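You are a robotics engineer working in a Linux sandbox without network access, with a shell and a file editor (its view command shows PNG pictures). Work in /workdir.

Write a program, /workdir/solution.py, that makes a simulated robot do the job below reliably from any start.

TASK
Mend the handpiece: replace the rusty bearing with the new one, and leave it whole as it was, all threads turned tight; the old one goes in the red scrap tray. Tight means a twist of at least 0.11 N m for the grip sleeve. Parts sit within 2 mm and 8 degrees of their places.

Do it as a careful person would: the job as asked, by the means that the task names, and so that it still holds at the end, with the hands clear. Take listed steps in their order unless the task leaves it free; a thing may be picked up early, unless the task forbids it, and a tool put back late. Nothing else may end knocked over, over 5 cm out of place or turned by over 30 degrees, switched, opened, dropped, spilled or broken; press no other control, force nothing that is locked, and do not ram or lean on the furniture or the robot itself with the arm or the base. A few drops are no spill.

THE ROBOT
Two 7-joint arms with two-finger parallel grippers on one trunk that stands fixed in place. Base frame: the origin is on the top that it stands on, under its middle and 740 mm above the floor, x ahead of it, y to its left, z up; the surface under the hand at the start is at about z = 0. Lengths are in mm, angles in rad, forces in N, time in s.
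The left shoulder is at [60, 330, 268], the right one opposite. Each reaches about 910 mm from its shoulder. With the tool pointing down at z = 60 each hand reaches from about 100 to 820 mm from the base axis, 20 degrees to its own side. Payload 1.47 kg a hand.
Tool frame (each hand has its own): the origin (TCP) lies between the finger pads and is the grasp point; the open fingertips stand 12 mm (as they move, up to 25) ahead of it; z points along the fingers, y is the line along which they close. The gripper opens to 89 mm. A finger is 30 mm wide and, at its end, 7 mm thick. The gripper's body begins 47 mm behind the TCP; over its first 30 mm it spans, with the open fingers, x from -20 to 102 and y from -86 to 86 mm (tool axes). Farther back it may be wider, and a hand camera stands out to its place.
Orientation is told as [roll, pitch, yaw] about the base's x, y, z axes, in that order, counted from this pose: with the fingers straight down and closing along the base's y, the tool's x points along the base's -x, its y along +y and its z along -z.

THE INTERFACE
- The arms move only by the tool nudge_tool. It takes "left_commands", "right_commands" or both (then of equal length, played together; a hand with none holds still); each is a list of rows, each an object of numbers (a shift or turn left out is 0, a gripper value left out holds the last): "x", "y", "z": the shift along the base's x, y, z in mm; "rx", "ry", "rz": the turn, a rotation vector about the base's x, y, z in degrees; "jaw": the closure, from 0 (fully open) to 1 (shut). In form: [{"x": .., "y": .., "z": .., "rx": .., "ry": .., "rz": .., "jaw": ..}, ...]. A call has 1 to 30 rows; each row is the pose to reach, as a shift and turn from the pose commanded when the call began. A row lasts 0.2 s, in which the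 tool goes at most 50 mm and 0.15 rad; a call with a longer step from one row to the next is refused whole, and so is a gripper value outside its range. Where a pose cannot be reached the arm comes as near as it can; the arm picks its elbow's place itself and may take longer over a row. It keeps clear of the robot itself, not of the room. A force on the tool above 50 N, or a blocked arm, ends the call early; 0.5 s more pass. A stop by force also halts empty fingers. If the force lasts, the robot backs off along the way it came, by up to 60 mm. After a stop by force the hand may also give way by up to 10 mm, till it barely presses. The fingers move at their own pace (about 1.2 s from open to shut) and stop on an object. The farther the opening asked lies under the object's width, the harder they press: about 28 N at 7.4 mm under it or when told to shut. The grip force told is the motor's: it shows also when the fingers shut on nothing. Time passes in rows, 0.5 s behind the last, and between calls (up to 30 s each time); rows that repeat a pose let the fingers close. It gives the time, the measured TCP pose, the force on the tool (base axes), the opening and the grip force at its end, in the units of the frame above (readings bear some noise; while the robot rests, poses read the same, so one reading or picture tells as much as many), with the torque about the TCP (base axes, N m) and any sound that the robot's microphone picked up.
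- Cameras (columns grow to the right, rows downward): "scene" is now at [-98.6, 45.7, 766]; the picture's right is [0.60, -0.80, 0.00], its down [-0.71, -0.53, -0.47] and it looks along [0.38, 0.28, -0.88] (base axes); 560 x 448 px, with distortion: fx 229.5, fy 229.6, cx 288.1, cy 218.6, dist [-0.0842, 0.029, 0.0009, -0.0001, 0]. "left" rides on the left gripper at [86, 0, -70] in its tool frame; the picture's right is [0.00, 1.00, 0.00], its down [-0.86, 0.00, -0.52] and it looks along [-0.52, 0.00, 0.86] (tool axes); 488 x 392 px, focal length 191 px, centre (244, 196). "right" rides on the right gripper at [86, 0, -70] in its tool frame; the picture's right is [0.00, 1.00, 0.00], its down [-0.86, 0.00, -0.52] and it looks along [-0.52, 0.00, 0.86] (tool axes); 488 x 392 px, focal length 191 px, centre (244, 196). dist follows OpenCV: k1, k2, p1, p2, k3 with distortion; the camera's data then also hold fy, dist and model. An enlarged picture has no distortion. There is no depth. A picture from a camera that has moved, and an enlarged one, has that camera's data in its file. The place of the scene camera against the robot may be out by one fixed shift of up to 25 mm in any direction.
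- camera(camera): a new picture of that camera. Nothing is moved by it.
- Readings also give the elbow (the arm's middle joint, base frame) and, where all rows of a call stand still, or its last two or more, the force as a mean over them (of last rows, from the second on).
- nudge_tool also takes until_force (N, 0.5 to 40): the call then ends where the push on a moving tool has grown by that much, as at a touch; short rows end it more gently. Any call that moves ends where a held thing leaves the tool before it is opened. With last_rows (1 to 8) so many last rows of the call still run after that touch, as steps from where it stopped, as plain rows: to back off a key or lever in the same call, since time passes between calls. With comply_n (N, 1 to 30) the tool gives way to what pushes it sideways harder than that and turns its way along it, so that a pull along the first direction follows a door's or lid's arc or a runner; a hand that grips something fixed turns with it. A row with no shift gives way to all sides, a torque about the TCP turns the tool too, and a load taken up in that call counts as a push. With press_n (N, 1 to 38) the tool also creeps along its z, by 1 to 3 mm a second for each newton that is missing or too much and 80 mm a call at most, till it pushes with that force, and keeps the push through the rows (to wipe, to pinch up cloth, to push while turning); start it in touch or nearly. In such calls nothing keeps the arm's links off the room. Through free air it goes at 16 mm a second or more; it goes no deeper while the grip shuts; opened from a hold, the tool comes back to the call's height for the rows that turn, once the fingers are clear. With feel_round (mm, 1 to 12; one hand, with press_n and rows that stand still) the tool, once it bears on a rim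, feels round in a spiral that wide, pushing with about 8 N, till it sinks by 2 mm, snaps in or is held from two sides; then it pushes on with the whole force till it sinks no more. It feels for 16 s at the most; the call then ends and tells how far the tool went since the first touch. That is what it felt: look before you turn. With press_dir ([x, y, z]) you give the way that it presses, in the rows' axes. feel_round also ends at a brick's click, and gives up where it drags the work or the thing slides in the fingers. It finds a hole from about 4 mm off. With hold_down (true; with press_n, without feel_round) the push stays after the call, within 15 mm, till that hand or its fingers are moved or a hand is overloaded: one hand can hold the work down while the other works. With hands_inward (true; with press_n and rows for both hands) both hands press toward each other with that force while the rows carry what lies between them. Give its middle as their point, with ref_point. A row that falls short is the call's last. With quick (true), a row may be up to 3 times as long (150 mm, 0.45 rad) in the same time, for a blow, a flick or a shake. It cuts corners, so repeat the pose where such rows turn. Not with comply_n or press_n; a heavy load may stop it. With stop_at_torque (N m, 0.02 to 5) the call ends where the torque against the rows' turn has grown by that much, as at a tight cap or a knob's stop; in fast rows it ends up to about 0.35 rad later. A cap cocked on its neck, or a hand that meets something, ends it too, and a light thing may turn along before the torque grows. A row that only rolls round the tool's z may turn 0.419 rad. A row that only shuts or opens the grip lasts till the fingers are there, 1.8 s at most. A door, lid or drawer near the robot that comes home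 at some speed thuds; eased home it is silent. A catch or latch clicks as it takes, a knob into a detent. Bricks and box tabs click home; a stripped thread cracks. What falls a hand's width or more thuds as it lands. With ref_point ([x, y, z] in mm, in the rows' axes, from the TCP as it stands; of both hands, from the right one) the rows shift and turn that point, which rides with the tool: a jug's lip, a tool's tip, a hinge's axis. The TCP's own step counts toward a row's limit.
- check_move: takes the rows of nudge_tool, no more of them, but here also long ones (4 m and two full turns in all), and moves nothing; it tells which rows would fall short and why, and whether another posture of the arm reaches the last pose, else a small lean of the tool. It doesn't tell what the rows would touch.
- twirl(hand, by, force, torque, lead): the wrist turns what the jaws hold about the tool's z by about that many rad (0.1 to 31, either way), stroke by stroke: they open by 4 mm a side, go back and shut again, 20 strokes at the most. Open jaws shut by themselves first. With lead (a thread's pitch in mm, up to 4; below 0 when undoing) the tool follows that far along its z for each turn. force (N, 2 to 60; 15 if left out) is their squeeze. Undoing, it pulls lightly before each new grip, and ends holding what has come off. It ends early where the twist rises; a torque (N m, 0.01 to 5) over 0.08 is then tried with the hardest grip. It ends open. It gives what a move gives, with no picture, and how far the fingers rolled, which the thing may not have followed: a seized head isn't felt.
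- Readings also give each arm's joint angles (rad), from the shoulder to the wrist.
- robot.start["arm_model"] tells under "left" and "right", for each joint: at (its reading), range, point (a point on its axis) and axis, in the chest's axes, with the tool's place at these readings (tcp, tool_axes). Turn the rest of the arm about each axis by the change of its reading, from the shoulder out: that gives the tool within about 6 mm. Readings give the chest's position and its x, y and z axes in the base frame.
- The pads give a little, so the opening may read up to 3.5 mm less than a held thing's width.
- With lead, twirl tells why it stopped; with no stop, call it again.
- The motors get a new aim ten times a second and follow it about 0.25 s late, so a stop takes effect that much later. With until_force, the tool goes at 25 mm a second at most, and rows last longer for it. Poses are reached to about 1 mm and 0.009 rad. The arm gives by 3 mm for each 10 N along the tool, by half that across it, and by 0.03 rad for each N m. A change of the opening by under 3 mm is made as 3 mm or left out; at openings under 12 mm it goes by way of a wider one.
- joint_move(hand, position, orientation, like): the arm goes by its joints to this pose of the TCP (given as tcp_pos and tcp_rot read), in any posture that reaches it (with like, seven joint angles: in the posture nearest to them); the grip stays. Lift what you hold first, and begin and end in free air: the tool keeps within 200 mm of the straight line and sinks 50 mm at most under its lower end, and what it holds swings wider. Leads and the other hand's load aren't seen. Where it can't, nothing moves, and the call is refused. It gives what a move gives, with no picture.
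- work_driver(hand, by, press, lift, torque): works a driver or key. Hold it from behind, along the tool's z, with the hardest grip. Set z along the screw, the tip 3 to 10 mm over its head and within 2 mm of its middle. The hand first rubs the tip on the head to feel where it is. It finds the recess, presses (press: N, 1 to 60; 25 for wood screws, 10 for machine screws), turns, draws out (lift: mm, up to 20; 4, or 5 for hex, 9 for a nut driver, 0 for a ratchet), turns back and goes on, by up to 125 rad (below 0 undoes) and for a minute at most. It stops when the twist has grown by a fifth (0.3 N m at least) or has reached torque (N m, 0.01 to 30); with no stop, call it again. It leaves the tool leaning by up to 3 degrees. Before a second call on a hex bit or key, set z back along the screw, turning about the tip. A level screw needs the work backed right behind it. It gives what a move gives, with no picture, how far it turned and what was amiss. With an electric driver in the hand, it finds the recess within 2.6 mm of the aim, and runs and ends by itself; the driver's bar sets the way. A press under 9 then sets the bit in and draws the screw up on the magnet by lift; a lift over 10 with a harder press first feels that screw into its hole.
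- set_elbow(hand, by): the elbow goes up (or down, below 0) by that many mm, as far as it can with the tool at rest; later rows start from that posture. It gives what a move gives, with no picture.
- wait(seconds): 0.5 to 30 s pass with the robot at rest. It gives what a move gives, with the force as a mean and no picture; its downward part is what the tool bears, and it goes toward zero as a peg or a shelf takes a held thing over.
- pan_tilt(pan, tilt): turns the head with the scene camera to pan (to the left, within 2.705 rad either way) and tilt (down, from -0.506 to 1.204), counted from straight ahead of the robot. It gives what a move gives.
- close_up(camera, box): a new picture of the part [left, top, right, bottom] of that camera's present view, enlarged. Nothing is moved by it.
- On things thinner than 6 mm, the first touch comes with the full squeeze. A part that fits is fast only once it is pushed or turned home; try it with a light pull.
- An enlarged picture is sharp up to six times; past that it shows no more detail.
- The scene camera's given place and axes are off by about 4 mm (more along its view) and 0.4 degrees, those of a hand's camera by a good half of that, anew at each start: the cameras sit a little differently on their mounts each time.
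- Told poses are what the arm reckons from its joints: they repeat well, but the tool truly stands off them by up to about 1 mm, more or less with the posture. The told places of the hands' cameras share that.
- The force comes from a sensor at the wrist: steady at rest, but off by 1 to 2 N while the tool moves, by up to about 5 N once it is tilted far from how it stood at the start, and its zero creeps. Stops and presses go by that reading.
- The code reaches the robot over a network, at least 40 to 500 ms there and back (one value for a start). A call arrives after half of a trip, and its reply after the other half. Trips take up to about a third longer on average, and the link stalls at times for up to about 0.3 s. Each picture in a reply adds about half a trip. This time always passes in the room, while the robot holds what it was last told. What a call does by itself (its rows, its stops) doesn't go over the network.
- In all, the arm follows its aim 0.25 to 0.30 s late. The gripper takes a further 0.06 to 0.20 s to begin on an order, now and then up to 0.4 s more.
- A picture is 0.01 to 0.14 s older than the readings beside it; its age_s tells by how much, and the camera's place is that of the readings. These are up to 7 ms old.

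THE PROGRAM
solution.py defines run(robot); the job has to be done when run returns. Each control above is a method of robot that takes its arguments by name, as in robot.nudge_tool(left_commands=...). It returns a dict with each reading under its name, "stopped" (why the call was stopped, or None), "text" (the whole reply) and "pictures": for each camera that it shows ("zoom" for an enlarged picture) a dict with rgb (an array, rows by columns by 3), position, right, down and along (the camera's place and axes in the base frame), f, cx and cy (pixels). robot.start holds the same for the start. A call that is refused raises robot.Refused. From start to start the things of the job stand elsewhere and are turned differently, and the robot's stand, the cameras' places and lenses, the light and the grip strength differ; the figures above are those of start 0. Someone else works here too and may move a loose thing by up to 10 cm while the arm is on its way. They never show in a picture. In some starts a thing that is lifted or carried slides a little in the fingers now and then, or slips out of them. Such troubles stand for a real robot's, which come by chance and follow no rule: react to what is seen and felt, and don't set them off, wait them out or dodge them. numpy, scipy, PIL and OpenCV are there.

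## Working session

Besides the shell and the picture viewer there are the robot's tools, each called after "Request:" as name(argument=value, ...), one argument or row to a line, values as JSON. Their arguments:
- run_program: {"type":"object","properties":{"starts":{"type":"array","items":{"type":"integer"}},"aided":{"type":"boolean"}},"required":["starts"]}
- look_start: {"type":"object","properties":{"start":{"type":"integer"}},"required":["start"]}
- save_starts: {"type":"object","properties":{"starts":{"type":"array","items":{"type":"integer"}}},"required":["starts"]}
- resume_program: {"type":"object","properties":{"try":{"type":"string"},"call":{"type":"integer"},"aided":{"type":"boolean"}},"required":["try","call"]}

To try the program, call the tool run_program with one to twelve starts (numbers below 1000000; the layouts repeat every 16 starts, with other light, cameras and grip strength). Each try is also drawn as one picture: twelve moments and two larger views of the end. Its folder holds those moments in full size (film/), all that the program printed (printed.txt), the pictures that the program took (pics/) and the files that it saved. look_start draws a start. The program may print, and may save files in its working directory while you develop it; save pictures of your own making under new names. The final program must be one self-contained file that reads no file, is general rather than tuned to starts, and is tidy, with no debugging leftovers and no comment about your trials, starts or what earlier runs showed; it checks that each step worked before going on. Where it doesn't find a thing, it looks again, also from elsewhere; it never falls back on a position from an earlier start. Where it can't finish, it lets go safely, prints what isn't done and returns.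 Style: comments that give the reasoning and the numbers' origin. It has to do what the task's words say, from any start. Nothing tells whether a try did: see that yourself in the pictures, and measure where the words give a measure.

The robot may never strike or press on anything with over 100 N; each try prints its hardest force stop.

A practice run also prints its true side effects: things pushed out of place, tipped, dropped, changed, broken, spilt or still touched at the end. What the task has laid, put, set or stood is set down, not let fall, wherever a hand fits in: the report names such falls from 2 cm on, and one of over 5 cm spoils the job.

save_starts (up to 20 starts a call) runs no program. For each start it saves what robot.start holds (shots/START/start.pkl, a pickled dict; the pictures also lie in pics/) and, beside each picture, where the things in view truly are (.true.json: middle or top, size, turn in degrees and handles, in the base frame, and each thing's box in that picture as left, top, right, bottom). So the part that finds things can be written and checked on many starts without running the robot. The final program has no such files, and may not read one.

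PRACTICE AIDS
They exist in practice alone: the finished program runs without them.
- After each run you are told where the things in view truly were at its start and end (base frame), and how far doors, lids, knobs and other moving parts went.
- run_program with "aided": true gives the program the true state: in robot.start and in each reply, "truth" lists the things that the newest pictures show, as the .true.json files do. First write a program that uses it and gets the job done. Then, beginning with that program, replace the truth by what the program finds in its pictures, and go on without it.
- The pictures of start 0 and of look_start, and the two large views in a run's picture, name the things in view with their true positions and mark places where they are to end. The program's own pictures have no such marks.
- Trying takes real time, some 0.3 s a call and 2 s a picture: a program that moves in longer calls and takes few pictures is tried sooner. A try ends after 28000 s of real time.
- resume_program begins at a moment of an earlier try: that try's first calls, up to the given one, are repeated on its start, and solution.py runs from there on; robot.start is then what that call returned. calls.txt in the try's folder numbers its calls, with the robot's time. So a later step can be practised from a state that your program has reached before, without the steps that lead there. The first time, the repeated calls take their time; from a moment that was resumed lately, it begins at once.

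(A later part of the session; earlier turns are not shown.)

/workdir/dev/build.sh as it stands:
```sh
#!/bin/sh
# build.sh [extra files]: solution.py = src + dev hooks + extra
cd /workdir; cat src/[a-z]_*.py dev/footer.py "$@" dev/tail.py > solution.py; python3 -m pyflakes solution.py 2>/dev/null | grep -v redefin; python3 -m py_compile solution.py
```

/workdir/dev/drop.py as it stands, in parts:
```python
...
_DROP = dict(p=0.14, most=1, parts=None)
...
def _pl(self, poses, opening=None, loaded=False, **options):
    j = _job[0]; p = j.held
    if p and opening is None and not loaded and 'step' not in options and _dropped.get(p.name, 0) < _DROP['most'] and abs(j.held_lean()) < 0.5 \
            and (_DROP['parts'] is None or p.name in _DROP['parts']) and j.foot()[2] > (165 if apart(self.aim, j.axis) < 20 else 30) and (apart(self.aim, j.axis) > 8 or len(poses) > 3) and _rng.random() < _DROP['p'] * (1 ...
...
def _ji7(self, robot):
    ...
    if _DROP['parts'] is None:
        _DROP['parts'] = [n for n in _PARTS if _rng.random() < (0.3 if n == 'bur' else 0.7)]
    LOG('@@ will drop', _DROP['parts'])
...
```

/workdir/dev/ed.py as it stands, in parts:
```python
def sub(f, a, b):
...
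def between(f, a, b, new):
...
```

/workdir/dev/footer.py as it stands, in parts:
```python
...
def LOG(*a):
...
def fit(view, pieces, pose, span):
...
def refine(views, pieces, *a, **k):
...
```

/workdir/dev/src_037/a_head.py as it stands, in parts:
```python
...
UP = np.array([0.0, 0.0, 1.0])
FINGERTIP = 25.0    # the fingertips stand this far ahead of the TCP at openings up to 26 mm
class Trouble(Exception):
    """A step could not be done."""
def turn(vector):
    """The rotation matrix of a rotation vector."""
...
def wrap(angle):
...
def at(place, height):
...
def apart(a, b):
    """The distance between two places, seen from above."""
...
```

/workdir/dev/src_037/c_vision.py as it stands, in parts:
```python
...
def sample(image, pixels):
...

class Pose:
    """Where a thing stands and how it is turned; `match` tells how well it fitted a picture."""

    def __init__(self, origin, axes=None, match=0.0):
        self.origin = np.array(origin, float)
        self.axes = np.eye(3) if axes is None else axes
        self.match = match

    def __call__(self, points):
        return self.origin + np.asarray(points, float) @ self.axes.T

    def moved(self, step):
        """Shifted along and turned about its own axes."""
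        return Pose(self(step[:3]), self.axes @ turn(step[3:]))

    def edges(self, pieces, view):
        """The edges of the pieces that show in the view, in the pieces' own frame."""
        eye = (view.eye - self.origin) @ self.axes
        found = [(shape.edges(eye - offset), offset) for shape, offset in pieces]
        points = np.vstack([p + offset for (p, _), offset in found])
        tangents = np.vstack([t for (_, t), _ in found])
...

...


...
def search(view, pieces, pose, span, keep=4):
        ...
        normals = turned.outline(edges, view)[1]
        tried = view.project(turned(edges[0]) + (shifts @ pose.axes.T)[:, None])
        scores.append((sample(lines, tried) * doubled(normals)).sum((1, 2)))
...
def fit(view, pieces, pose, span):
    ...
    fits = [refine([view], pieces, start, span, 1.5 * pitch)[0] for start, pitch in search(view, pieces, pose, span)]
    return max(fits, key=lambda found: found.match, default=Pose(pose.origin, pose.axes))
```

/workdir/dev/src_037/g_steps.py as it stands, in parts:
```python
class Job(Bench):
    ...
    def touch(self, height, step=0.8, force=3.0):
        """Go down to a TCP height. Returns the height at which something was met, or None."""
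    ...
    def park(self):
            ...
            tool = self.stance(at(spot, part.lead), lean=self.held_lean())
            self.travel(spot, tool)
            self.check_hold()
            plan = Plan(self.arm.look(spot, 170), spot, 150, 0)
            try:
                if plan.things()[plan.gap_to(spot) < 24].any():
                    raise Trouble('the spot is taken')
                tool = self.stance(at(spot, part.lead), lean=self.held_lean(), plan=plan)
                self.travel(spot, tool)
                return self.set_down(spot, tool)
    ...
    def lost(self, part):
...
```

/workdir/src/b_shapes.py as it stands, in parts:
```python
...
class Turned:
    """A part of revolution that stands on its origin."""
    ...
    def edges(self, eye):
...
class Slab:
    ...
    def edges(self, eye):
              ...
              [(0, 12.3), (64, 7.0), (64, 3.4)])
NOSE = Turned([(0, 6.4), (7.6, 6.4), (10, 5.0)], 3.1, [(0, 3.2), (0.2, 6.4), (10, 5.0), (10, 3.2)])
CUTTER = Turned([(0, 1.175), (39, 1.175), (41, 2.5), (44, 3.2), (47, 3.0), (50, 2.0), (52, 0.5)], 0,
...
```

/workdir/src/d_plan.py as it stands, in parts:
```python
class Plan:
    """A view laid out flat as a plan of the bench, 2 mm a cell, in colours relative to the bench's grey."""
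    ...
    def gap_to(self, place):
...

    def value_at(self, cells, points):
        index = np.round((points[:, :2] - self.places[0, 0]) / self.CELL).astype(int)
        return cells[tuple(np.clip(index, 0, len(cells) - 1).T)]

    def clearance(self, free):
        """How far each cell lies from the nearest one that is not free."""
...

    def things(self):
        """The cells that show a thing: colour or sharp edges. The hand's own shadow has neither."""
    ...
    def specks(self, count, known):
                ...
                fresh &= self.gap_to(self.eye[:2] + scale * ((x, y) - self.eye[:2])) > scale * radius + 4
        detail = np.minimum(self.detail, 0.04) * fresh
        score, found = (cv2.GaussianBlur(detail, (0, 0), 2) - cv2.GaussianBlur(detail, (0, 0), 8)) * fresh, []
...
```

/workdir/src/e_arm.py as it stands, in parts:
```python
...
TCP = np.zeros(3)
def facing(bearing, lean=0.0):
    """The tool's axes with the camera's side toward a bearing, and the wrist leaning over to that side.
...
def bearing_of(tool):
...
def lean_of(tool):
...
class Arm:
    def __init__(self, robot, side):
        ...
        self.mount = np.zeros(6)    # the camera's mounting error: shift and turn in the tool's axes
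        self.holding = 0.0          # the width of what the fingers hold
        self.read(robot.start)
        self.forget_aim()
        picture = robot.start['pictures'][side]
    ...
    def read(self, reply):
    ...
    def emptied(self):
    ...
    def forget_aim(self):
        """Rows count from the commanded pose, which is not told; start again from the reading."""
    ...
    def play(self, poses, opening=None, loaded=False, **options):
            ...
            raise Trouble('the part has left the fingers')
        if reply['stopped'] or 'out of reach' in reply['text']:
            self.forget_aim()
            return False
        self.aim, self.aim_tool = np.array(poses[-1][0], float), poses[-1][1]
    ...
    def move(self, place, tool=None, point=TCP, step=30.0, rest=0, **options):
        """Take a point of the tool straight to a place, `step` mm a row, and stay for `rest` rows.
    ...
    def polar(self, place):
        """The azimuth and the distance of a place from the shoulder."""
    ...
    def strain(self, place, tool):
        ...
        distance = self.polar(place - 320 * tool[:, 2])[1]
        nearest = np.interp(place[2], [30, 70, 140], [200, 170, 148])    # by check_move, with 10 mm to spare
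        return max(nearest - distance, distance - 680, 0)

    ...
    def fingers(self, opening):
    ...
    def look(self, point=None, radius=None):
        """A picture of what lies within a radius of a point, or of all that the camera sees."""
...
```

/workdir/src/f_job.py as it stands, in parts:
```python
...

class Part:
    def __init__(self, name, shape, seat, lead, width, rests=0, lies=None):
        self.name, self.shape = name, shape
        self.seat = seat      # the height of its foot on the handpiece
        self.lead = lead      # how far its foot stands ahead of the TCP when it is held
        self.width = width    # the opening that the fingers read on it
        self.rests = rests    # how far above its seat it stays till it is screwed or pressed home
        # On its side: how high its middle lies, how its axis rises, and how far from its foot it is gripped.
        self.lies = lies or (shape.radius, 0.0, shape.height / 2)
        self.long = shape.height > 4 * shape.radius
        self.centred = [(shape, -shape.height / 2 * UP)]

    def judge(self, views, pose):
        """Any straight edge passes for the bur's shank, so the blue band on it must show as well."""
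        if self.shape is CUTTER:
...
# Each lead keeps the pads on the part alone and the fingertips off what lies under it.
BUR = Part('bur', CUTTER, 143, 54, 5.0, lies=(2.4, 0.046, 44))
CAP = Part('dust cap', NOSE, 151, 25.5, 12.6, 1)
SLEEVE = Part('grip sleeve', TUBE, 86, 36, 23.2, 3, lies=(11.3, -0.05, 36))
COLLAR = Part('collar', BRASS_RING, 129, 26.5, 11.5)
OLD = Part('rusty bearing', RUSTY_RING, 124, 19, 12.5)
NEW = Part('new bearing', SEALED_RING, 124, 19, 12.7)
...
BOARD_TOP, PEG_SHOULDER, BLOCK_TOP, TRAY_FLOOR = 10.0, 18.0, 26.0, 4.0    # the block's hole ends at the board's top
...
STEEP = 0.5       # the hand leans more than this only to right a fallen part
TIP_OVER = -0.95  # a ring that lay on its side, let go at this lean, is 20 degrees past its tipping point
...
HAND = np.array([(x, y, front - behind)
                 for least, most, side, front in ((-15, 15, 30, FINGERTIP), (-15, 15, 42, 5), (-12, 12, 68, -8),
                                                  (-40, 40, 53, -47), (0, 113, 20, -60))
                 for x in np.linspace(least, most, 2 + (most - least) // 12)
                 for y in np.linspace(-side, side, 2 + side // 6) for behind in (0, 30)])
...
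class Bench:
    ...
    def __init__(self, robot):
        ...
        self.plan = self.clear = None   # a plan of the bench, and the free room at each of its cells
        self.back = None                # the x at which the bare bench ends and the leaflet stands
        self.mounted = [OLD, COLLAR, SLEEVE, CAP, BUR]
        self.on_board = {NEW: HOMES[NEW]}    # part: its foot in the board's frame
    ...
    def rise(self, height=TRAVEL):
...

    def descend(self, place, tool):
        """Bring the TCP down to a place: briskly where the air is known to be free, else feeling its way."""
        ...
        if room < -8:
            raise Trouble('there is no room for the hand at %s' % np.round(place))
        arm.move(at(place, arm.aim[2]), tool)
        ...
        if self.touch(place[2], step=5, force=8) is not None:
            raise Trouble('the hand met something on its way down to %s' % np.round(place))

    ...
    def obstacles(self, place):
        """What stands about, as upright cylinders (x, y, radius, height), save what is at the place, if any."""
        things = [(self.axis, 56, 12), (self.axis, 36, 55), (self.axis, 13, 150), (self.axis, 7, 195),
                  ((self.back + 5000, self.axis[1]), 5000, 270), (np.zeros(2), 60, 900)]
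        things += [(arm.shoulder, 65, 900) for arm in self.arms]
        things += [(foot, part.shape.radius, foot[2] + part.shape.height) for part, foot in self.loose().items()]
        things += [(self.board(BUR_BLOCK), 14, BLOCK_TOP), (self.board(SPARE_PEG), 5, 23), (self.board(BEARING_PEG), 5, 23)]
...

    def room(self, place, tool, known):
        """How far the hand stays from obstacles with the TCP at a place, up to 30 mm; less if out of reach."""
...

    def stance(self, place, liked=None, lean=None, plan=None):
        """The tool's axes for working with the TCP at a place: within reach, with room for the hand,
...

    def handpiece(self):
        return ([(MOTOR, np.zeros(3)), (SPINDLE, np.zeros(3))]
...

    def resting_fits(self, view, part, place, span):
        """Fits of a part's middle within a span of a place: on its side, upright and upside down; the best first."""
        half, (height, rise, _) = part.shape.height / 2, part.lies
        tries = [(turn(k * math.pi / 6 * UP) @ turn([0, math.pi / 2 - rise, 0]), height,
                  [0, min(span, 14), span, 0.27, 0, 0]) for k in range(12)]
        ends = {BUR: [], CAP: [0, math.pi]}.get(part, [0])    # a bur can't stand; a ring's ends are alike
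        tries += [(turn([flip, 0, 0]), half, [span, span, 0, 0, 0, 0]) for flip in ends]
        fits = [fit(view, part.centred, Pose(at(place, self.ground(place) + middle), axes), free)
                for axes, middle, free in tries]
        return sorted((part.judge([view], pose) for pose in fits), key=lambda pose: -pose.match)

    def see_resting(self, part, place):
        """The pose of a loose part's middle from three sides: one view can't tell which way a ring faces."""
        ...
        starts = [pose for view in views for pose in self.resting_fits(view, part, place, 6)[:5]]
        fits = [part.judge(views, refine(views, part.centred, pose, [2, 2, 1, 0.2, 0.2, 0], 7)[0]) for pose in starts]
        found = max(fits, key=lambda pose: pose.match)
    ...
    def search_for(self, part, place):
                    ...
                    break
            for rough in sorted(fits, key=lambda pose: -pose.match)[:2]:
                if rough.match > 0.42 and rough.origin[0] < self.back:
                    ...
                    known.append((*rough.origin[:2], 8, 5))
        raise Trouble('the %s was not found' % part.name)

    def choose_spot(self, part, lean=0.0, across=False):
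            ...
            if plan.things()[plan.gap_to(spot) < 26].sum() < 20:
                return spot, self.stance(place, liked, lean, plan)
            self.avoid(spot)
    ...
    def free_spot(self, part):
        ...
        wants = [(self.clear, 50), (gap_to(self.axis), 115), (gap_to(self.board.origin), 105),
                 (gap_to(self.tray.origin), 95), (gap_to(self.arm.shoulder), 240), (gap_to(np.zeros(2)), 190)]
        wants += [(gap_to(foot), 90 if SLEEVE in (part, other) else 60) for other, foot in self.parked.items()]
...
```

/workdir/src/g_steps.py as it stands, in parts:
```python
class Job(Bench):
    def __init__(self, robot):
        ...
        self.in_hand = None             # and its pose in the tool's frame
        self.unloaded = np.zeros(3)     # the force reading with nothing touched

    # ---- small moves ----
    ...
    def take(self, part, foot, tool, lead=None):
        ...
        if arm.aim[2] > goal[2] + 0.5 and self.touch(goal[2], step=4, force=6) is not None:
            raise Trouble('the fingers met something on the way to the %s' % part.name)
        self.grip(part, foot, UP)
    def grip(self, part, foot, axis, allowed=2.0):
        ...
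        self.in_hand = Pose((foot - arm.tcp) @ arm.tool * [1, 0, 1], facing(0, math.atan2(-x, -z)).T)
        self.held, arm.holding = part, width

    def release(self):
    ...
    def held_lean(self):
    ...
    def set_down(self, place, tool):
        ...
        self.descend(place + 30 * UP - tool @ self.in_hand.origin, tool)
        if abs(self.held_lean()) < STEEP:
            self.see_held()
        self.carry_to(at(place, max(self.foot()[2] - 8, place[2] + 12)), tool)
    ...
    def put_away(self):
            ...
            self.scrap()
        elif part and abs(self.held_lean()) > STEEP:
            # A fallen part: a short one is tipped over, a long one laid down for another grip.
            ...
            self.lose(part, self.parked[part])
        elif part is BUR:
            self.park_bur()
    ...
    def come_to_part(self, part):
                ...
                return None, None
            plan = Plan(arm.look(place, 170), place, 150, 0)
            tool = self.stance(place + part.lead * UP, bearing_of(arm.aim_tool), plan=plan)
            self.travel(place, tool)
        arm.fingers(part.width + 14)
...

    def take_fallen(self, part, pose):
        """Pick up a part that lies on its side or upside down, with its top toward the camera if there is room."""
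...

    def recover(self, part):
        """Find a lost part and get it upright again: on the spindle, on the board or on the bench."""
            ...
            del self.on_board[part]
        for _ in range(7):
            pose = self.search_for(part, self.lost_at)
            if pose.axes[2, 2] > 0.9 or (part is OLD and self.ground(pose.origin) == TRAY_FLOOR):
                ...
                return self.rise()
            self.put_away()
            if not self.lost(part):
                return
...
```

```bash
cd /workdir; rm -rf dev/src_043; cp -r src dev/src_043; cat dev/ed.py; ./py - <<'X'
from ed import *
sub(B, "NOSE = Turned([(0, 6.4), (7.6, 6.4), (10, 5.0)], 3.1, [(0, 3.2), (0.2, 6.4), (10, 5.0), (10, 3.2)])",
       "NOSE = Turned([(0, 6.4), (8, 6.4), (10, 4.9)], 3.1, [(0, 3.8), (0.1, 6.4), (10, 4.9), (10, 3.2)])")
# poses with a fixed inner tilt
between(C, 'class Pose:', '    def edges(self, pieces, view):', '''class Pose:
    """Where a thing stands and how it is turned; `match` tells how well it fitted a picture.

    A fallen thing is tilted about the y of its frame, so that the frame can stay level.
    """

    def __init__(self, origin, frame=None, match=0.0, tilt=0.0):
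        self.origin = np.array(origin, float)
        self.frame = np.eye(3) if frame is None else frame
        self.axes = self.frame @ turn([0, tilt, 0]) if tilt else self.frame
        self.match, self.tilt = match, tilt

    def __call__(self, points):
        return self.origin + np.asarray(points, float) @ self.axes.T

    def moved(self, step):
        """Shifted along and turned about the axes of its frame."""
        return Pose(self.origin + self.frame @ step[:3], self.frame @ turn(step[3:]), tilt=self.tilt)

''')
sub(C, "(shifts @ pose.axes.T)[:, None])", "(shifts @ pose.frame.T)[:, None])")
sub(C, "default=Pose(pose.origin, pose.axes))", "default=pose.moved(np.zeros(6)))")
sub(C, '''    def value_at(self, cells, points):
        index = np.round((points[:, :2] - self.places[0, 0]) / self.CELL).astype(int)
        return cells[tuple(np.clip(index, 0, len(cells) - 1).T)]

''', '')
between(C, '    def things(self):', '        detail = np.minimum(self.detail, 0.04) * fresh', '''    def things(self, known=()):
        """The cells that show a thing other than known upright cylinders (x, y, radius, height).

        A thing has colour or sharp edges; the hand's own shadow has neither.
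        """
        things = self.seen & ~self.hidden & ((self.tint > 0.15) | (self.detail > 0.025))
        for x, y, radius, height in known:
            for z in np.arange(0, min(height, 0.7 * self.eye[2]) + 5, 10):
                scale = (self.eye[2] - self.height) / (self.eye[2] - z)
                things &= self.gap_to(self.eye[:2] + scale * ((x, y) - self.eye[:2])) > scale * radius + 4
        return things

    def gaps(self, known):
        """A function that tells how far points lie from such things, seen from above; below 0 within them."""
        things = self.things(known)
        cells = self.clearance(~things) - self.clearance(things)

        def look_up(points):
            index = np.round((points[:, :2] - self.places[0, 0]) / self.CELL).astype(int)
            return cells[tuple(np.clip(index, 0, len(cells) - 1).T)]

        return look_up

    def specks(self, count, known):
        """The places of small things, those that stand alone first."""
        fresh = self.things(known)
''')
# reach
sub(E, "        self.holding = 0.0          # the width of what the fingers hold\n",
       "        self.holding = 0.0          # the width of what the fingers hold\n        self.spare = 5.0            # how far to keep from the limits of reach; it grows when one is met\n")
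sub(E, '''        if reply['stopped'] or 'out of reach' in reply['text']:
            self.forget_aim()
''', '''        short = 'out of reach' in reply['text']
        if short or reply['stopped']:
            self.spare = min(self.spare + 12 * short, 41)
            self.forget_aim()
''')
sub(E, '''        nearest = np.interp(place[2], [30, 70, 140], [200, 170, 148])    # by check_move, with 10 mm to spare
        return max(nearest - distance, distance - 680, 0)''', '''        nearest = np.interp(place[2], [30, 70, 140], [200, 170, 148])    # these limits are check_move's
        return max(max(nearest - distance, distance - 685) + self.spare, 0)''')
# parts
between(F, 'class Part:', '    def judge(self', '''class Part:
    def __init__(self, name, shape, seat, lead, width, rests=0, handle=None, ways=None):
        self.name, self.shape = name, shape
        self.seat = seat      # the height of its foot on the handpiece
        self.lead = lead      # how far its foot stands ahead of the TCP when it is held
        self.width = width    # the opening that the fingers read on it
        self.rests = rests    # how far above its seat it stays till it is screwed or pressed home
        self.long = handle is not None
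        self.handle = handle or 0    # how far past its middle a long part is gripped when it has fallen
        # The ways in which it can come to rest: the tilt of its axis and the height of its middle.
        self.ways = ways or [(0, shape.height / 2), (math.pi / 2, shape.radius)]
        self.centred = [(shape, -shape.height / 2 * UP)]

''')
sub(F, "CUTTER, 143, 54, 5.0, lies=(2.4, 0.046, 44))", "CUTTER, 143, 54, 5.0, handle=18, ways=[(1.525, 2.4)])")
sub(F, "NOSE, 151, 25.5, 12.6, 1)", "NOSE, 151, 25.5, 12.6, 1, ways=[(0, 5), (math.pi / 2, 6.4), (2.2, 6.8), (math.pi, 5)])")
sub(F, "TUBE, 86, 36, 23.2, 3, lies=(11.3, -0.05, 36))", "TUBE, 86, 36, 23.2, 3, handle=4, ways=[(0, 32), (1.62, 11.3)])")
sub(F, "        self.back = None                # the x at which the bare bench ends and the leaflet stands\n",
       "        self.back = None                # the x at which the bare bench ends and the leaflet stands\n"
       "        self.barred = []                # places and bearings at which the hand has met something\n")
sub(F, '''    def descend(self, place, tool):''', '''    def barring(self, reason):
        """The trouble of having met something; the hand will face another way here next time."""
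        self.barred.append((self.arm.tcp, bearing_of(self.arm.tool)))
        return Trouble(reason)

    def descend(self, place, tool):''')
sub(F, "raise Trouble('the hand met something on its way down to", "raise self.barring('the hand met something on its way down to")
sub(F, "raise Trouble('there is no room for the hand at", "raise Trouble('there is no room for the hand at")
sub(F, '''        things = [(self.axis, 56, 12), (self.axis, 36, 55), (self.axis, 13, 150), (self.axis, 7, 195),
                  ((self.back + 5000, self.axis[1]), 5000, 270), (np.zeros(2), 60, 900)]
        things += [(arm.shoulder, 65, 900) for arm in self.arms]
''', '''        things = [(self.axis, 56, 12), (self.axis, 36, 55), (self.axis, 13, 150), (self.axis, 7, 195)]
        things += [(np.zeros(2), 60, 900)] + [(arm.shoulder, 65, 900) for arm in self.arms]
        # The leaflet leans back by 30 degrees.
        things += [((self.back + z / 2 + 5000, self.axis[1]), 5000, z + 45) for z in range(0, 270, 45)]
''')
between(F, '    def stance(self, place', '    def handpiece(self):', '''    def best_tool(self, place, choices, lean=None, gaps=None):
        """The tool's axes for working with the TCP at a place, out of choices of (the wrist's roll, its worth):
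        within reach, with room for the hand, and leaning no more than that takes. Worth counts like mm of room."""
        azimuth, known = self.arm.polar(place)[0], self.obstacles(place)
        barred = [bearing - azimuth for spot, bearing in self.barred if apart(spot, place) < 20]

        def merit(roll, worth, lean):
            tool = facing(azimuth + roll, lean)
            room = self.room(place, tool, known)
            worth += room + 4 * min(room, 0) - 150 * lean - 50 * sum(abs(wrap(roll - other)) < 0.4 for other in barred)
            if gaps:
                # A plan tells no heights. Most things are low, but keep the camera off them if it can be.
                hand = place + HAND @ tool.T
                worth += gaps(hand[hand[:, 2] < 45]).min(initial=20) + 10 * np.mean(gaps(hand) > 10)
            return worth

        leans = np.arange(0, 0.41, 0.04) if lean is None else [lean]
        roll, worth, lean = max(((*choice, lean) for choice in choices for lean in leans), key=lambda c: merit(*c))
        LOG('stance', place, roll, lean, worth, merit(roll, worth, lean) + 150 * lean - worth, self.room(place, facing(azimuth + roll, lean), known))
        return facing(azimuth + roll, lean)

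    def stance(self, place, liked=None, lean=None, gaps=None):
        """The best tool for a place, facing as liked if that is about as good."""
        liked = 0 if liked is None else np.clip(wrap(liked - self.arm.polar(place)[0]), -2.3, 2.3)
        rolls = np.r_[liked, np.linspace(-2.3, 2.3, 31)]
        if lean is not None and lean < -STEEP:
            # The wrist then reaches only to the sides; the arm's own side is the emptier one.
            liked, rolls = -self.arm.sign * math.pi / 2, rolls[np.abs(rolls) > 1.2]
        return self.best_tool(place, [(roll, -2 * abs(roll - liked)) for roll in rolls], lean, gaps)

    def see_around(self, place):
        return Plan(self.arm.look(place, 170), place, 150, 0)

''')
sub(F, '''                self.travel(spot, tool)
                yield spot
''', '''                try:
                    self.travel(spot, tool)
                except Trouble:    # the arm's own body may be in the way; the next viewpoint will do
                    if self.arm.emptied():
                        raise
                else:
                    yield spot
''')
between(F, '    def resting_fits(self', '    def see_resting(self', '''    def resting_fits(self, view, part, place, span):
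        """Fits of a part's middle within a span of a place, in every way that it can rest; the best first."""
        fits = []
        for tilt, height in part.ways:
            lying = math.sin(tilt) > 0.1
            for yaw in np.arange(12 if lying else 1) * math.pi / 6:
                start = Pose(at(place, self.ground(place) + height), turn(yaw * UP), tilt=tilt)
                free = [span, min(span, 14), 0, 0, 0, 0.27] if lying else [span, span, 0, 0, 0, 0]
                fits.append(part.judge([view], fit(view, part.centred, start, free)))
        return sorted(fits, key=lambda pose: -pose.match)

''')
sub(F, "refine(views, part.centred, pose, [2, 2, 1, 0.2, 0.2, 0], 7)[0])", "refine(views, part.centred, pose, [2, 2, 2, 0.03, 0.1, 0.2], 7)[0])")
between(F, '            for rough in sorted(fits', "        raise Trouble('the %s was not found' % part.name)", '''            # A fit may have strayed onto a known part nearby, and one ring is much like another.
            fits = [pose for pose in fits if pose.match > 0.42 and self.gap_to_known(pose.origin) > 1]
            for rough in sorted(fits, key=lambda pose: -pose.match)[:2]:
                found = self.see_resting(part, rough.origin)
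                if found.match > 0.42:
                    return found
                known.append((*rough.origin[:2], 8, 5))
''')
sub(F, '''    def room(self, place, tool, known):''', '''    def gap_to_known(self, place):
        return min(apart(place, thing) - thing[2] for thing in self.obstacles(None) if thing[3] > 20)

    def room(self, place, tool, known):''')
sub(F, '''            plan = Plan(self.arm.look(spot, 170), spot, 150, 0)
''', '''            plan = self.see_around(spot)
''')
sub(F, "return spot, self.stance(place, liked, lean, plan)", "return spot, self.stance(place, liked, lean, plan.gaps([(*spot[:2], 20, 0)]))")
sub(F, "(gap_to(self.tray.origin), 95), (gap_to(self.arm.shoulder), 240), (gap_to(np.zeros(2)), 190)]",
       "(gap_to(self.tray.origin), 95), (gap_to(self.arm.shoulder), 240), (gap_to(np.zeros(2)), 190),\n                 (self.back - self.plan.places[..., 0], 60)]")
# steps
sub(G, "        self.unloaded = np.zeros(3)     # the force reading with nothing touched\n",
       "        self.laying = None              # if it was picked up fallen: the lean at which to lay it down\n"
       "        self.unloaded = np.zeros(3)     # the force reading with nothing touched\n")
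sub(G, "raise Trouble('the fingers met something on the way to the %s' % part.name)", "raise self.barring('the fingers met something on the way to the %s' % part.name)")
sub(G, "        self.held, arm.holding = part, width\n", "        self.held, self.laying, arm.holding = part, None, width\n")
sub(G, "        if abs(self.held_lean()) < STEEP:\n            self.see_held()", "        if self.laying is None:\n            self.see_held()")
between(G, "        elif part and abs(self.held_lean()) > STEEP:", "        elif part is BUR:", '''        elif part and self.laying is not None:
            self.in_hand.origin[0] = 0    # it is not the foot that goes on the spot, but what the pads hold
            self.park(*self.choose_spot(part, self.laying, across=True))
            self.lose(part, self.parked[part])
''')
sub(G, '''            plan = Plan(arm.look(place, 170), place, 150, 0)
            tool = self.stance(place + part.lead * UP, bearing_of(arm.aim_tool), plan=plan)
''', '''            gaps = self.see_around(place).gaps([(*place[:2], part.shape.radius + 3, place[2] + part.shape.height)])
            tool = self.stance(place + part.lead * UP, bearing_of(arm.aim_tool), gaps=gaps)
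''')
between(G, "    def take_fallen(self", "    def recover(self", '''    def plan_grip(self, part, pose):
        """How to take a loose part: the TCP's place, the tool's axes, and whether nothing else lies close to it."""
        axis, half, radius = pose.axes[:, 2], part.shape.height / 2, part.shape.radius
        handle = pose(part.handle * UP)
        place = at(handle, self.ground(handle) + FINGERTIP)
        spine = pose(np.outer(np.linspace(-half, half, 12), UP))
        self.rise()
        gaps = self.see_around(place).gaps([(x, y, radius + 1, z + radius) for x, y, z in spine])
        lonely = gaps(spine).min() > radius + 10
        if abs(axis[2]) > 0.9:
            return place, self.stance(place, gaps=gaps), lonely
        # With its top toward the camera a part can be stood up, and a plain ring either way round.
        # Any other grip serves to bring it into the open. The wrist rolls 2.95 rad either way at most.
        choices = []
        for step in range(32):
            askew = step * math.pi / 16
            roll = wrap(math.atan2(axis[1], axis[0]) + askew - self.arm.polar(place)[0])
            if step == 0 or (step == 16 and part in (COLLAR, OLD, NEW)):
                choices.append((np.clip(roll, -2.95, 2.95), 45))
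            elif abs(roll) < 2.6 and (abs(math.sin(askew)) < 0.6 or not part.long):
                choices.append((roll, -15 * abs(math.sin(askew))))
        return place, self.best_tool(place, choices, gaps=gaps), lonely

    def take_fallen(self, part, pose, place, tool):
        """Pinch a part with the fingertips just off the ground."""
        arm, axis, lean = self.arm, pose.axes[:, 2], lean_of(tool)
        opening = part.width + 9 + (26 if part.long else 5) * abs(axis @ tool[:, 1])
        # It is held near the fingertips' lowest corner: now if the hand leans, else when it is tipped over.
        # If a finger lands on something, try farther along.
        for shift in (8, 11) if lean > 0.1 else (0, -8, 8) if part.long else (-8, 0, 8):
            start = place - at(tool @ [shift, 0, FINGERTIP - 4], 0)
            low = place[2] - FINGERTIP - (tool @ [15, 0, FINGERTIP])[2]
            self.travel(start, tool)
            arm.fingers(opening)
            self.descend(at(start, low + 35), tool)
            if self.touch(low + 4, step=3, force=4) is None and self.touch(low - 6) is not None:
                break
        else:
            raise self.barring('the fingers do not come down beside the %s' % part.name)
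        LOG('tips', arm.tcp[2] - low, 'shift', shift)
        # The fingertips come forward by about 1 mm as they shut from the sleeve's width.
        arm.move(arm.aim + (1.8 if part is SLEEVE else 0.8) * UP, rest=1)
        self.grip(part, pose(-part.shape.height / 2 * UP), axis, 2.0 if part.long else 8.5)    # a ring may be askew
        self.laying = lean
        arm.move(arm.aim + 26 * UP, step=3, until_force=8)

''')
between(G, "        for _ in range(7):\n            pose = self.search_for", "            self.put_away()\n            if not self.lost(part):", '''        for _ in range(9):
            pose = self.search_for(part, self.lost_at)
            axis, self.lost_at = pose.axes[:, 2], at(pose.origin, 0)
            ground = self.ground(pose.origin)
            place, tool, lonely = self.plan_grip(part, pose)
            level = lean_of(tool) < 0.1
            if (axis[2] > 0.9 and (level or part.long)) or (part is OLD and ground == TRAY_FLOOR):
                self.parked[part] = at(pose.origin, ground)
                return
            self.take_fallen(part, pose, place, tool)
            squared, ahead = abs(self.arm.holding - part.width) < 1, axis @ tool[:, 0]
            LOG('fallen', part.name, 'lonely', lonely, 'level', level, 'squared', squared, 'ahead', ahead)
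            if part.long and lonely and ahead > 0.9:    # it stands best on the spindle, and a level hand reaches that
                self.put_on(part)
                return self.rise()
            if not part.long and level and squared and (part is not CAP or ahead > -0.3):
                self.laying = TIP_OVER
''')
X
cat >> dev/footer.py <<'X'
_ji8 = Job.__init__
def _ji9(self, robot):
    _ji8(self, robot)
    self.__dict__.setdefault('barred', []); self.__dict__.setdefault('laying', None)
    for a in self.arms: a.__dict__.setdefault('spare', 5.0)
    for p in (self.stand, self.board, self.tray):
        if p is not None: p.__dict__.setdefault('frame', p.axes); p.__dict__.setdefault('tilt', 0.0)
Job.__init__ = _ji9
X
grep -n "\.axes = \|Pose(" src/*.py | cut -c1-170; dev/build.sh; sed -n '/def recover/,/order of work/p' src/g_steps.py
```

```text
def sub(f, a, b):
    f='/workdir/src/'+f; s=open(f).read(); assert s.count(a)==1, (f, a, s.count(a)); open(f,'w').write(s.replace(a,b))
def between(f, a, b, new):
    f='/workdir/src/'+f; s=open(f).read(); assert s.count(a)==1,(a,s.count(a)); i=s.index(a); j=s.index(b,i); open(f,'w').write(s[:i]+new+s[j:])
A,B,C,D,E,F,G='a_head.py','b_shapes.py','c_vision.py','d_plan.py','e_arm.py','f_job.py','g_steps.py'
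src/c_vision.py:31:        self.axes = self.tool @ turn(mount[3:]) @ self.lens_axes
src/c_vision.py:95:        self.axes = self.frame @ turn([0, tilt, 0]) if tilt else self.frame
src/c_vision.py:103:        return Pose(self.origin + self.frame @ step[:3], self.frame @ turn(step[3:]), tilt=self.tilt)
src/d_plan.py:43:            found.append(Pose(at(self.places[cell], 0), turn(yaw[cell] * UP), float(score[cell])))
src/f_job.py:202:                    found = fit(view, self.handpiece(), Pose(patch.origin), [16, 16, 0, 0, 0, 0])
src/f_job.py:239:        pose = fit(arm.look(at(self.axis, 130), 60), self.handpiece(), Pose(self.axis), [16, 16, 0, 0, 0, 0])
src/f_job.py:258:        pose, mount = refine(views, self.handpiece(), Pose(at(rough, 0)), [1, 1, 0.5, 0.002, 0.002, 0], 5,
src/f_job.py:278:        found = fit(view, alone(shape), Pose(at(self.axis, middle), upright), [0, 0.6, half, 0, 0, 0])
src/f_job.py:330:        found = fit(view, alone(shape), Pose(foot), [span, span, 0, 0, 0, 0])
src/f_job.py:341:        fits = [fit(view, part.centred, Pose(at(place, self.ground(place) + middle), axes), free)
src/g_steps.py:64:        self.in_hand = Pose((foot - arm.tcp) @ arm.tool * [1, 0, 1], facing(0, math.atan2(-x, -z)).T)
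src/g_steps.py:86:        guess = Pose(view.tcp + view.tool @ self.in_hand(pads - 5 * UP), view.tool @ self.in_hand.axes)
    def recover(self, part):
        """Find a lost part and get it upright again: on the spindle, on the board or on the bench."""
        self.arm.look()  #DEV
        if apart(self.lost_at, self.axis) < 30:
            self.come_to_handpiece(part)
            if self.see_on_spindle(part) is not None:
                return self.mounted.append(part)
        if part in HOMES and apart(self.lost_at, self.board(HOMES[part])) < 30:
            self.on_board[part] = HOMES[part]
            if self.come_to_part(part)[1] is not None:
                return
            del self.on_board[part]
        for _ in range(7):
            pose = self.search_for(part, self.lost_at)
            if pose.axes[2, 2] > 0.9 or (part is OLD and self.ground(pose.origin) == TRAY_FLOOR):
                self.parked[part] = at(pose.origin, self.ground(pose.origin))
                return
            self.lost_at = at(pose.origin, 0)
            self.take_fallen(part, pose)
            if part.long and self.held_lean() < 0:    # it stands best on the spindle, and a level hand reaches that
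                self.put_on(part)
                return self.rise()
            self.put_away()
            if not self.lost(part):
                return
        raise Trouble('the %s could not be stood up' % part.name)

    # ---- the order of work ----Traceback (most recent call last):
  File "<stdin>", line 27, in <module>
  File "/workdir/dev/ed.py", line 2, in sub
    f='/workdir/src/'+f; s=open(f).read(); assert s.count(a)==1, (f, a, s.count(a)); open(f,'w').write(s.replace(a,b))
                                                  ^^^^^^^^^^^^^
AssertionError: ('/workdir/src/c_vision.py', '    def value_at(self, cells, points):\n        index = np.round((points[:, :2] - self.places[0, 0]) / self.CELL).astype(int)\n        return cells[tuple(np.clip(index, 0, len(cells) - 1).T)]\n\n', 0)
```

```bash
cd /workdir; cat > /tmp/e1.py <<'X'
from ed import *
sub(D, '''    def value_at(self, cells, points):
        index = np.round((points[:, :2] - self.places[0, 0]) / self.CELL).astype(int)
        return cells[tuple(np.clip(index, 0, len(cells) - 1).T)]

''', '')
between(D, '    def things(self):', '        detail = np.minimum(self.detail, 0.04) * fresh', '''    def things(self, known=()):
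        """The cells that show a thing other than known upright cylinders (x, y, radius, height).

        A thing has colour or sharp edges; the hand's own shadow has neither.
        """
        things = self.seen & ~self.hidden & ((self.tint > 0.15) | (self.detail > 0.025))
        for x, y, radius, height in known:
            for z in np.arange(0, min(height, 0.7 * self.eye[2]) + 5, 10):
                scale = (self.eye[2] - self.height) / (self.eye[2] - z)
                things &= self.gap_to(self.eye[:2] + scale * ((x, y) - self.eye[:2])) > scale * radius + 4
        return things

    def gaps(self, known):
        """A function that tells how far points lie from such things, seen from above; below 0 within them."""
        things = self.things(known)
        cells = self.clearance(~things) - self.clearance(things)

        def look_up(points):
            index = np.round((points[:, :2] - self.places[0, 0]) / self.CELL).astype(int)
            return cells[tuple(np.clip(index, 0, len(cells) - 1).T)]

        return look_up

    def specks(self, count, known):
        """The places of small things, those that stand alone first."""
        fresh = self.things(known)
''')
# reach
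sub(E, "        self.holding = 0.0          # the width of what the fingers hold\n",
       "        self.holding = 0.0          # the width of what the fingers hold\n        self.spare = 5.0            # how far to keep from the limits of reach; it grows when one is met\n")
sub(E, '''        if reply['stopped'] or 'out of reach' in reply['text']:
            self.forget_aim()
''', '''        short = 'out of reach' in reply['text']
        if short or reply['stopped']:
            self.spare = min(self.spare + 12 * short, 41)
            self.forget_aim()
''')
sub(E, '''        nearest = np.interp(place[2], [30, 70, 140], [200, 170, 148])    # by check_move, with 10 mm to spare
        return max(nearest - distance, distance - 680, 0)''', '''        nearest = np.interp(place[2], [30, 70, 140], [200, 170, 148])    # these limits are check_move's
        return max(max(nearest - distance, distance - 685) + self.spare, 0)''')
# parts
between(F, 'class Part:', '    def judge(self', '''class Part:
    def __init__(self, name, shape, seat, lead, width, rests=0, handle=0, ways=None):
        self.name, self.shape = name, shape
        self.seat = seat        # the height of its foot on the handpiece
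        self.lead = lead        # how far its foot stands ahead of the TCP when it is held
        self.width = width      # the opening that the fingers read on it
        self.rests = rests      # how far above its seat it stays till it is screwed or pressed home
        self.handle = handle    # how far past its middle it is gripped when it has fallen
        # The ways in which it can come to rest: the tilt of its axis and the height of its middle.
        self.ways = ways or [(0, shape.height / 2), (math.pi / 2, shape.radius)]
        self.long = shape.height > 4 * shape.radius
        self.centred = [(shape, -shape.height / 2 * UP)]

''')
sub(F, "CUTTER, 143, 54, 5.0, lies=(2.4, 0.046, 44))", "CUTTER, 143, 54, 5.0, handle=18, ways=[(1.525, 2.4)])")
sub(F, "NOSE, 151, 25.5, 12.6, 1)", "NOSE, 151, 25.5, 12.6, 1, ways=[(0, 5), (math.pi / 2, 6.4), (2.2, 6.8), (math.pi, 5)])")
sub(F, "TUBE, 86, 36, 23.2, 3, lies=(11.3, -0.05, 36))", "TUBE, 86, 36, 23.2, 3, handle=4, ways=[(0, 32), (1.62, 11.3)])")
sub(F, "        self.back = None                # the x at which the bare bench ends and the leaflet stands\n",
       "        self.back = None                # the x at which the bare bench ends and the leaflet stands\n"
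       "        self.barred = []                # places and bearings at which the hand has met something\n")
sub(F, '''    def descend(self, place, tool):''', '''    def barring(self, reason):
        """The trouble of having met something; the hand will face another way here next time."""
        self.barred.append((self.arm.tcp, bearing_of(self.arm.tool)))
        return Trouble(reason)

    def descend(self, place, tool):''')
sub(F, "raise Trouble('the hand met something on its way down to", "raise self.barring('the hand met something on its way down to")
sub(F, '''        things = [(self.axis, 56, 12), (self.axis, 36, 55), (self.axis, 13, 150), (self.axis, 7, 195),
                  ((self.back + 5000, self.axis[1]), 5000, 270), (np.zeros(2), 60, 900)]
        things += [(arm.shoulder, 65, 900) for arm in self.arms]
''', '''        things = [(self.axis, 56, 12), (self.axis, 36, 55), (self.axis, 13, 150), (self.axis, 7, 195)]
        things += [(np.zeros(2), 60, 900)] + [(arm.shoulder, 65, 900) for arm in self.arms]
        # The leaflet leans back by 30 degrees.
        things += [((self.back + z / 2 + 5000, self.axis[1]), 5000, z + 45) for z in range(0, 270, 45)]
''')
between(F, '    def stance(self, place', '    def handpiece(self):', '''    def best_tool(self, place, choices, lean=None, gaps=None):
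        """The tool's axes for working with the TCP at a place, out of choices of (the wrist's roll, its worth):
        within reach, with room for the hand, and leaning no more than that takes. Worth counts like mm of room."""
        azimuth, known = self.arm.polar(place)[0], self.obstacles(place)
        barred = [bearing - azimuth for spot, bearing in self.barred if apart(spot, place) < 20]

        def merit(roll, worth, lean):
            tool = facing(azimuth + roll, lean)
            room = self.room(place, tool, known)
            worth += room + 4 * min(room, 0) - 150 * lean - 50 * sum(abs(wrap(roll - other)) < 0.4 for other in barred)
            if gaps:
                # A plan tells no heights. Most things are low, but keep the camera off them if it can be.
                hand = place + HAND @ tool.T
                worth += gaps(hand[hand[:, 2] < 45]).min(initial=20) + 10 * np.mean(gaps(hand) > 10)
            return worth

        leans = np.arange(0, 0.41, 0.04) if lean is None else [lean]
        roll, worth, lean = max(((*choice, lean) for choice in choices for lean in leans), key=lambda c: merit(*c))
        LOG('stance', place, roll, lean, worth, merit(roll, worth, lean) + 150 * lean - worth, self.room(place, facing(azimuth + roll, lean), known))
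        return facing(azimuth + roll, lean)

    def stance(self, place, liked=None, lean=None, gaps=None):
        """The best tool for a place, facing as liked if that is about as good."""
        liked = 0 if liked is None else np.clip(wrap(liked - self.arm.polar(place)[0]), -2.3, 2.3)
        rolls = np.r_[liked, np.linspace(-2.3, 2.3, 31)]
        if lean is not None and lean < -STEEP:
            # The wrist then reaches only to the sides; the arm's own side is the emptier one.
            liked, rolls = -self.arm.sign * math.pi / 2, rolls[np.abs(rolls) > 1.2]
        return self.best_tool(place, [(roll, -2 * abs(roll - liked)) for roll in rolls], lean, gaps)

    def see_around(self, place):
        return Plan(self.arm.look(place, 170), place, 150, 0)

''')
sub(F, '''                self.travel(spot, tool)
                yield spot
''', '''                try:
                    self.travel(spot, tool)
                except Trouble:    # the robot's own body may be in the way; the next viewpoint will do
                    if self.arm.emptied():
                        raise
                else:
                    yield spot
''')
between(F, '    def resting_fits(self', '    def see_resting(self', '''    def resting_fits(self, view, part, place, span):
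        """Fits of a part's middle within a span of a place, in every way that it can rest; the best first."""
        fits = []
        for tilt, height in part.ways:
            lying = math.sin(tilt) > 0.1
            for yaw in np.arange(12 if lying else 1) * math.pi / 6:
                start = Pose(at(place, self.ground(place) + height), turn(yaw * UP), tilt=tilt)
                free = [span, min(span, 14), 0, 0, 0, 0.27] if lying else [span, span, 0, 0, 0, 0]
                fits.append(part.judge([view], fit(view, part.centred, start, free)))
        return sorted(fits, key=lambda pose: -pose.match)

''')
sub(F, "refine(views, part.centred, pose, [2, 2, 1, 0.2, 0.2, 0], 7)[0])", "refine(views, part.centred, pose, [2, 2, 2, 0.03, 0.1, 0.2], 7)[0])")
between(F, '            for rough in sorted(fits', "        raise Trouble('the %s was not found' % part.name)", '''            # A fit may have strayed onto a known part nearby, and one ring is much like another.
            fits = [pose for pose in fits if pose.match > 0.42
                    and all(apart(pose.origin, thing) > thing[2] + 1 for thing in self.obstacles(None))]
            for rough in sorted(fits, key=lambda pose: -pose.match)[:2]:
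                found = self.see_resting(part, rough.origin)
                if found.match > 0.42:
                    return found
                known.append((*rough.origin[:2], 8, 5))
''')
sub(F, '''            plan = Plan(self.arm.look(spot, 170), spot, 150, 0)
''', '''            plan = self.see_around(spot)
''')
sub(F, "return spot, self.stance(place, liked, lean, plan)", "return spot, self.stance(place, liked, lean, plan.gaps([(*spot[:2], 20, 0)]))")
sub(F, "(gap_to(self.tray.origin), 95), (gap_to(self.arm.shoulder), 240), (gap_to(np.zeros(2)), 190)]",
       "(gap_to(self.tray.origin), 95), (gap_to(self.arm.shoulder), 240), (gap_to(np.zeros(2)), 190),\n                 (self.back - self.plan.places[..., 0], 60)]")
# steps
sub(G, "        self.unloaded = np.zeros(3)     # the force reading with nothing touched\n",
       "        self.laying = None              # if it was picked up fallen: the lean at which to lay it down\n"
       "        self.unloaded = np.zeros(3)     # the force reading with nothing touched\n")
sub(G, "raise Trouble('the fingers met something on the way to the %s' % part.name)", "raise self.barring('the fingers met something on the way to the %s' % part.name)")
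sub(G, "        self.held, arm.holding = part, width\n", "        self.held, self.laying, arm.holding = part, None, width\n")
sub(G, "        if abs(self.held_lean()) < STEEP:\n            self.see_held()", "        if self.laying is None:\n            self.see_held()")
between(G, "        elif part and abs(self.held_lean()) > STEEP:", "        elif part is BUR:", '''        elif part and self.laying is not None:
            self.in_hand.origin[0] = 0    # it is not the foot that goes on the spot, but what the pads hold
            self.park(*self.choose_spot(part, self.laying, across=True))
            self.lose(part, self.parked[part])
''')
sub(G, '''            plan = Plan(arm.look(place, 170), place, 150, 0)
            tool = self.stance(place + part.lead * UP, bearing_of(arm.aim_tool), plan=plan)
''', '''            gaps = self.see_around(place).gaps([(*place[:2], part.shape.radius + 3, place[2] + part.shape.height)])
            tool = self.stance(place + part.lead * UP, bearing_of(arm.aim_tool), gaps=gaps)
''')
between(G, "    def take_fallen(self", "    def recover(self", '''    def plan_grip(self, part, pose):
        """How to take a loose part: the TCP's place, the tool's axes, and whether nothing else lies close to it."""
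        axis, half, radius = pose.axes[:, 2], part.shape.height / 2, part.shape.radius
        handle = pose(part.handle * UP)
        place = at(handle, self.ground(handle) + FINGERTIP)
        spine = pose(np.outer(np.linspace(-half, half, 12), UP))
        self.rise()
        gaps = self.see_around(place).gaps([(x, y, radius + 1, z + radius) for x, y, z in spine])
        lonely = gaps(spine).min() > radius + 10
        if abs(axis[2]) > 0.9:
            return place, self.stance(place, gaps=gaps), lonely
        # With its top toward the camera a part can be stood up, and a plain ring either way round.
        # Any other grip serves to bring it into the open. The wrist rolls 2.95 rad either way at most.
        choices = []
        for step in range(32):
            askew = step * math.pi / 16
            roll = wrap(math.atan2(axis[1], axis[0]) + askew - self.arm.polar(place)[0])
            if step == 0 or (step == 16 and part in (COLLAR, OLD, NEW)):
                choices.append((np.clip(roll, -2.95, 2.95), 45))
            elif abs(roll) < 2.6 and (abs(math.sin(askew)) < 0.6 or not part.long):
                choices.append((roll, -15 * abs(math.sin(askew))))
        return place, self.best_tool(place, choices, gaps=gaps), lonely

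    def take_fallen(self, part, pose, place, tool):
        """Pinch a part with the fingertips just off the ground."""
        arm, axis, lean = self.arm, pose.axes[:, 2], lean_of(tool)
        opening = part.width + 9 + (26 if part.long else 5) * abs(axis @ tool[:, 1])
        low = place[2] - FINGERTIP - (tool @ [15, 0, FINGERTIP])[2]    # the TCP's height when they touch
        # It is held near the fingertips' lowest corner: now if the hand leans, else when it is tipped over.
        # If a finger lands on something, try farther along.
        for shift in (8, 11) if lean > 0.1 else (0, -8, 8) if part.long else (-8, 0, 8):
            start = place - tool @ [shift, 0, FINGERTIP - 4]
            self.travel(start, tool)
            arm.fingers(opening)
            self.descend(at(start, low + 35), tool)
            if self.touch(low + 4, step=3, force=4) is None and self.touch(low - 6) is not None:
                break
        else:
            raise self.barring('the fingers do not come down beside the %s' % part.name)
        LOG('tips', arm.tcp[2] - low, 'shift', shift)
        # The fingertips come forward by about 1 mm as they shut from the sleeve's width.
        arm.move(arm.aim + (1.8 if part is SLEEVE else 0.8) * UP, rest=1)
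        self.grip(part, pose(-part.shape.height / 2 * UP), axis, 2.0 if part.long else 8.5)    # a ring may be askew
        self.laying = lean
        arm.move(arm.aim + 26 * UP, step=3, until_force=8)

''')
between(G, "        for _ in range(7):\n            pose = self.search_for", "            self.put_away()\n            if not self.lost(part):", '''        for _ in range(9):
            pose = self.search_for(part, self.lost_at)
            axis, self.lost_at = pose.axes[:, 2], at(pose.origin, 0)
            ground = self.ground(pose.origin)
            place, tool, lonely = self.plan_grip(part, pose)
            upright = lean_of(tool) < 0.1
            if (axis[2] > 0.9 and (upright or part.long)) or (part is OLD and ground == TRAY_FLOOR):
                self.parked[part] = at(pose.origin, ground)
                return
            self.take_fallen(part, pose, place, tool)
            squared, ahead = abs(self.arm.holding - part.width) < 1, axis @ tool[:, 0]
            LOG('fallen', part.name, 'lonely', lonely, 'upright', upright, 'squared', squared, 'ahead', ahead)
            if part.long and lonely and ahead > 0.9:    # it stands best on the spindle, and a level hand reaches that
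                self.put_on(part)
                return self.rise()
            if not part.long and upright and squared and (part is not CAP or ahead > -0.3):
                self.laying = TIP_OVER
''')
X
./py /tmp/e1.py && cat > /tmp/d.py <<'X'
_DROP.update(p=0.3)
X
python3 - <<'X'
s=open('/workdir/dev/drop.py').read()
s=s.replace("_DROP['parts'] = [n for n in _PARTS if _rng.random() < (0.3 if n == 'bur' else 0.7)]","_DROP['parts'] = _rng.sample(sorted(_PARTS), _DROP.get('count', 2))")
s=s.replace("abs(j.held_lean()) < 0.5","j.laying is None")
open('/workdir/dev/drop.py','w').write(s)
X
dev/build.sh dev/drop.py
```

```text
(no output)
```

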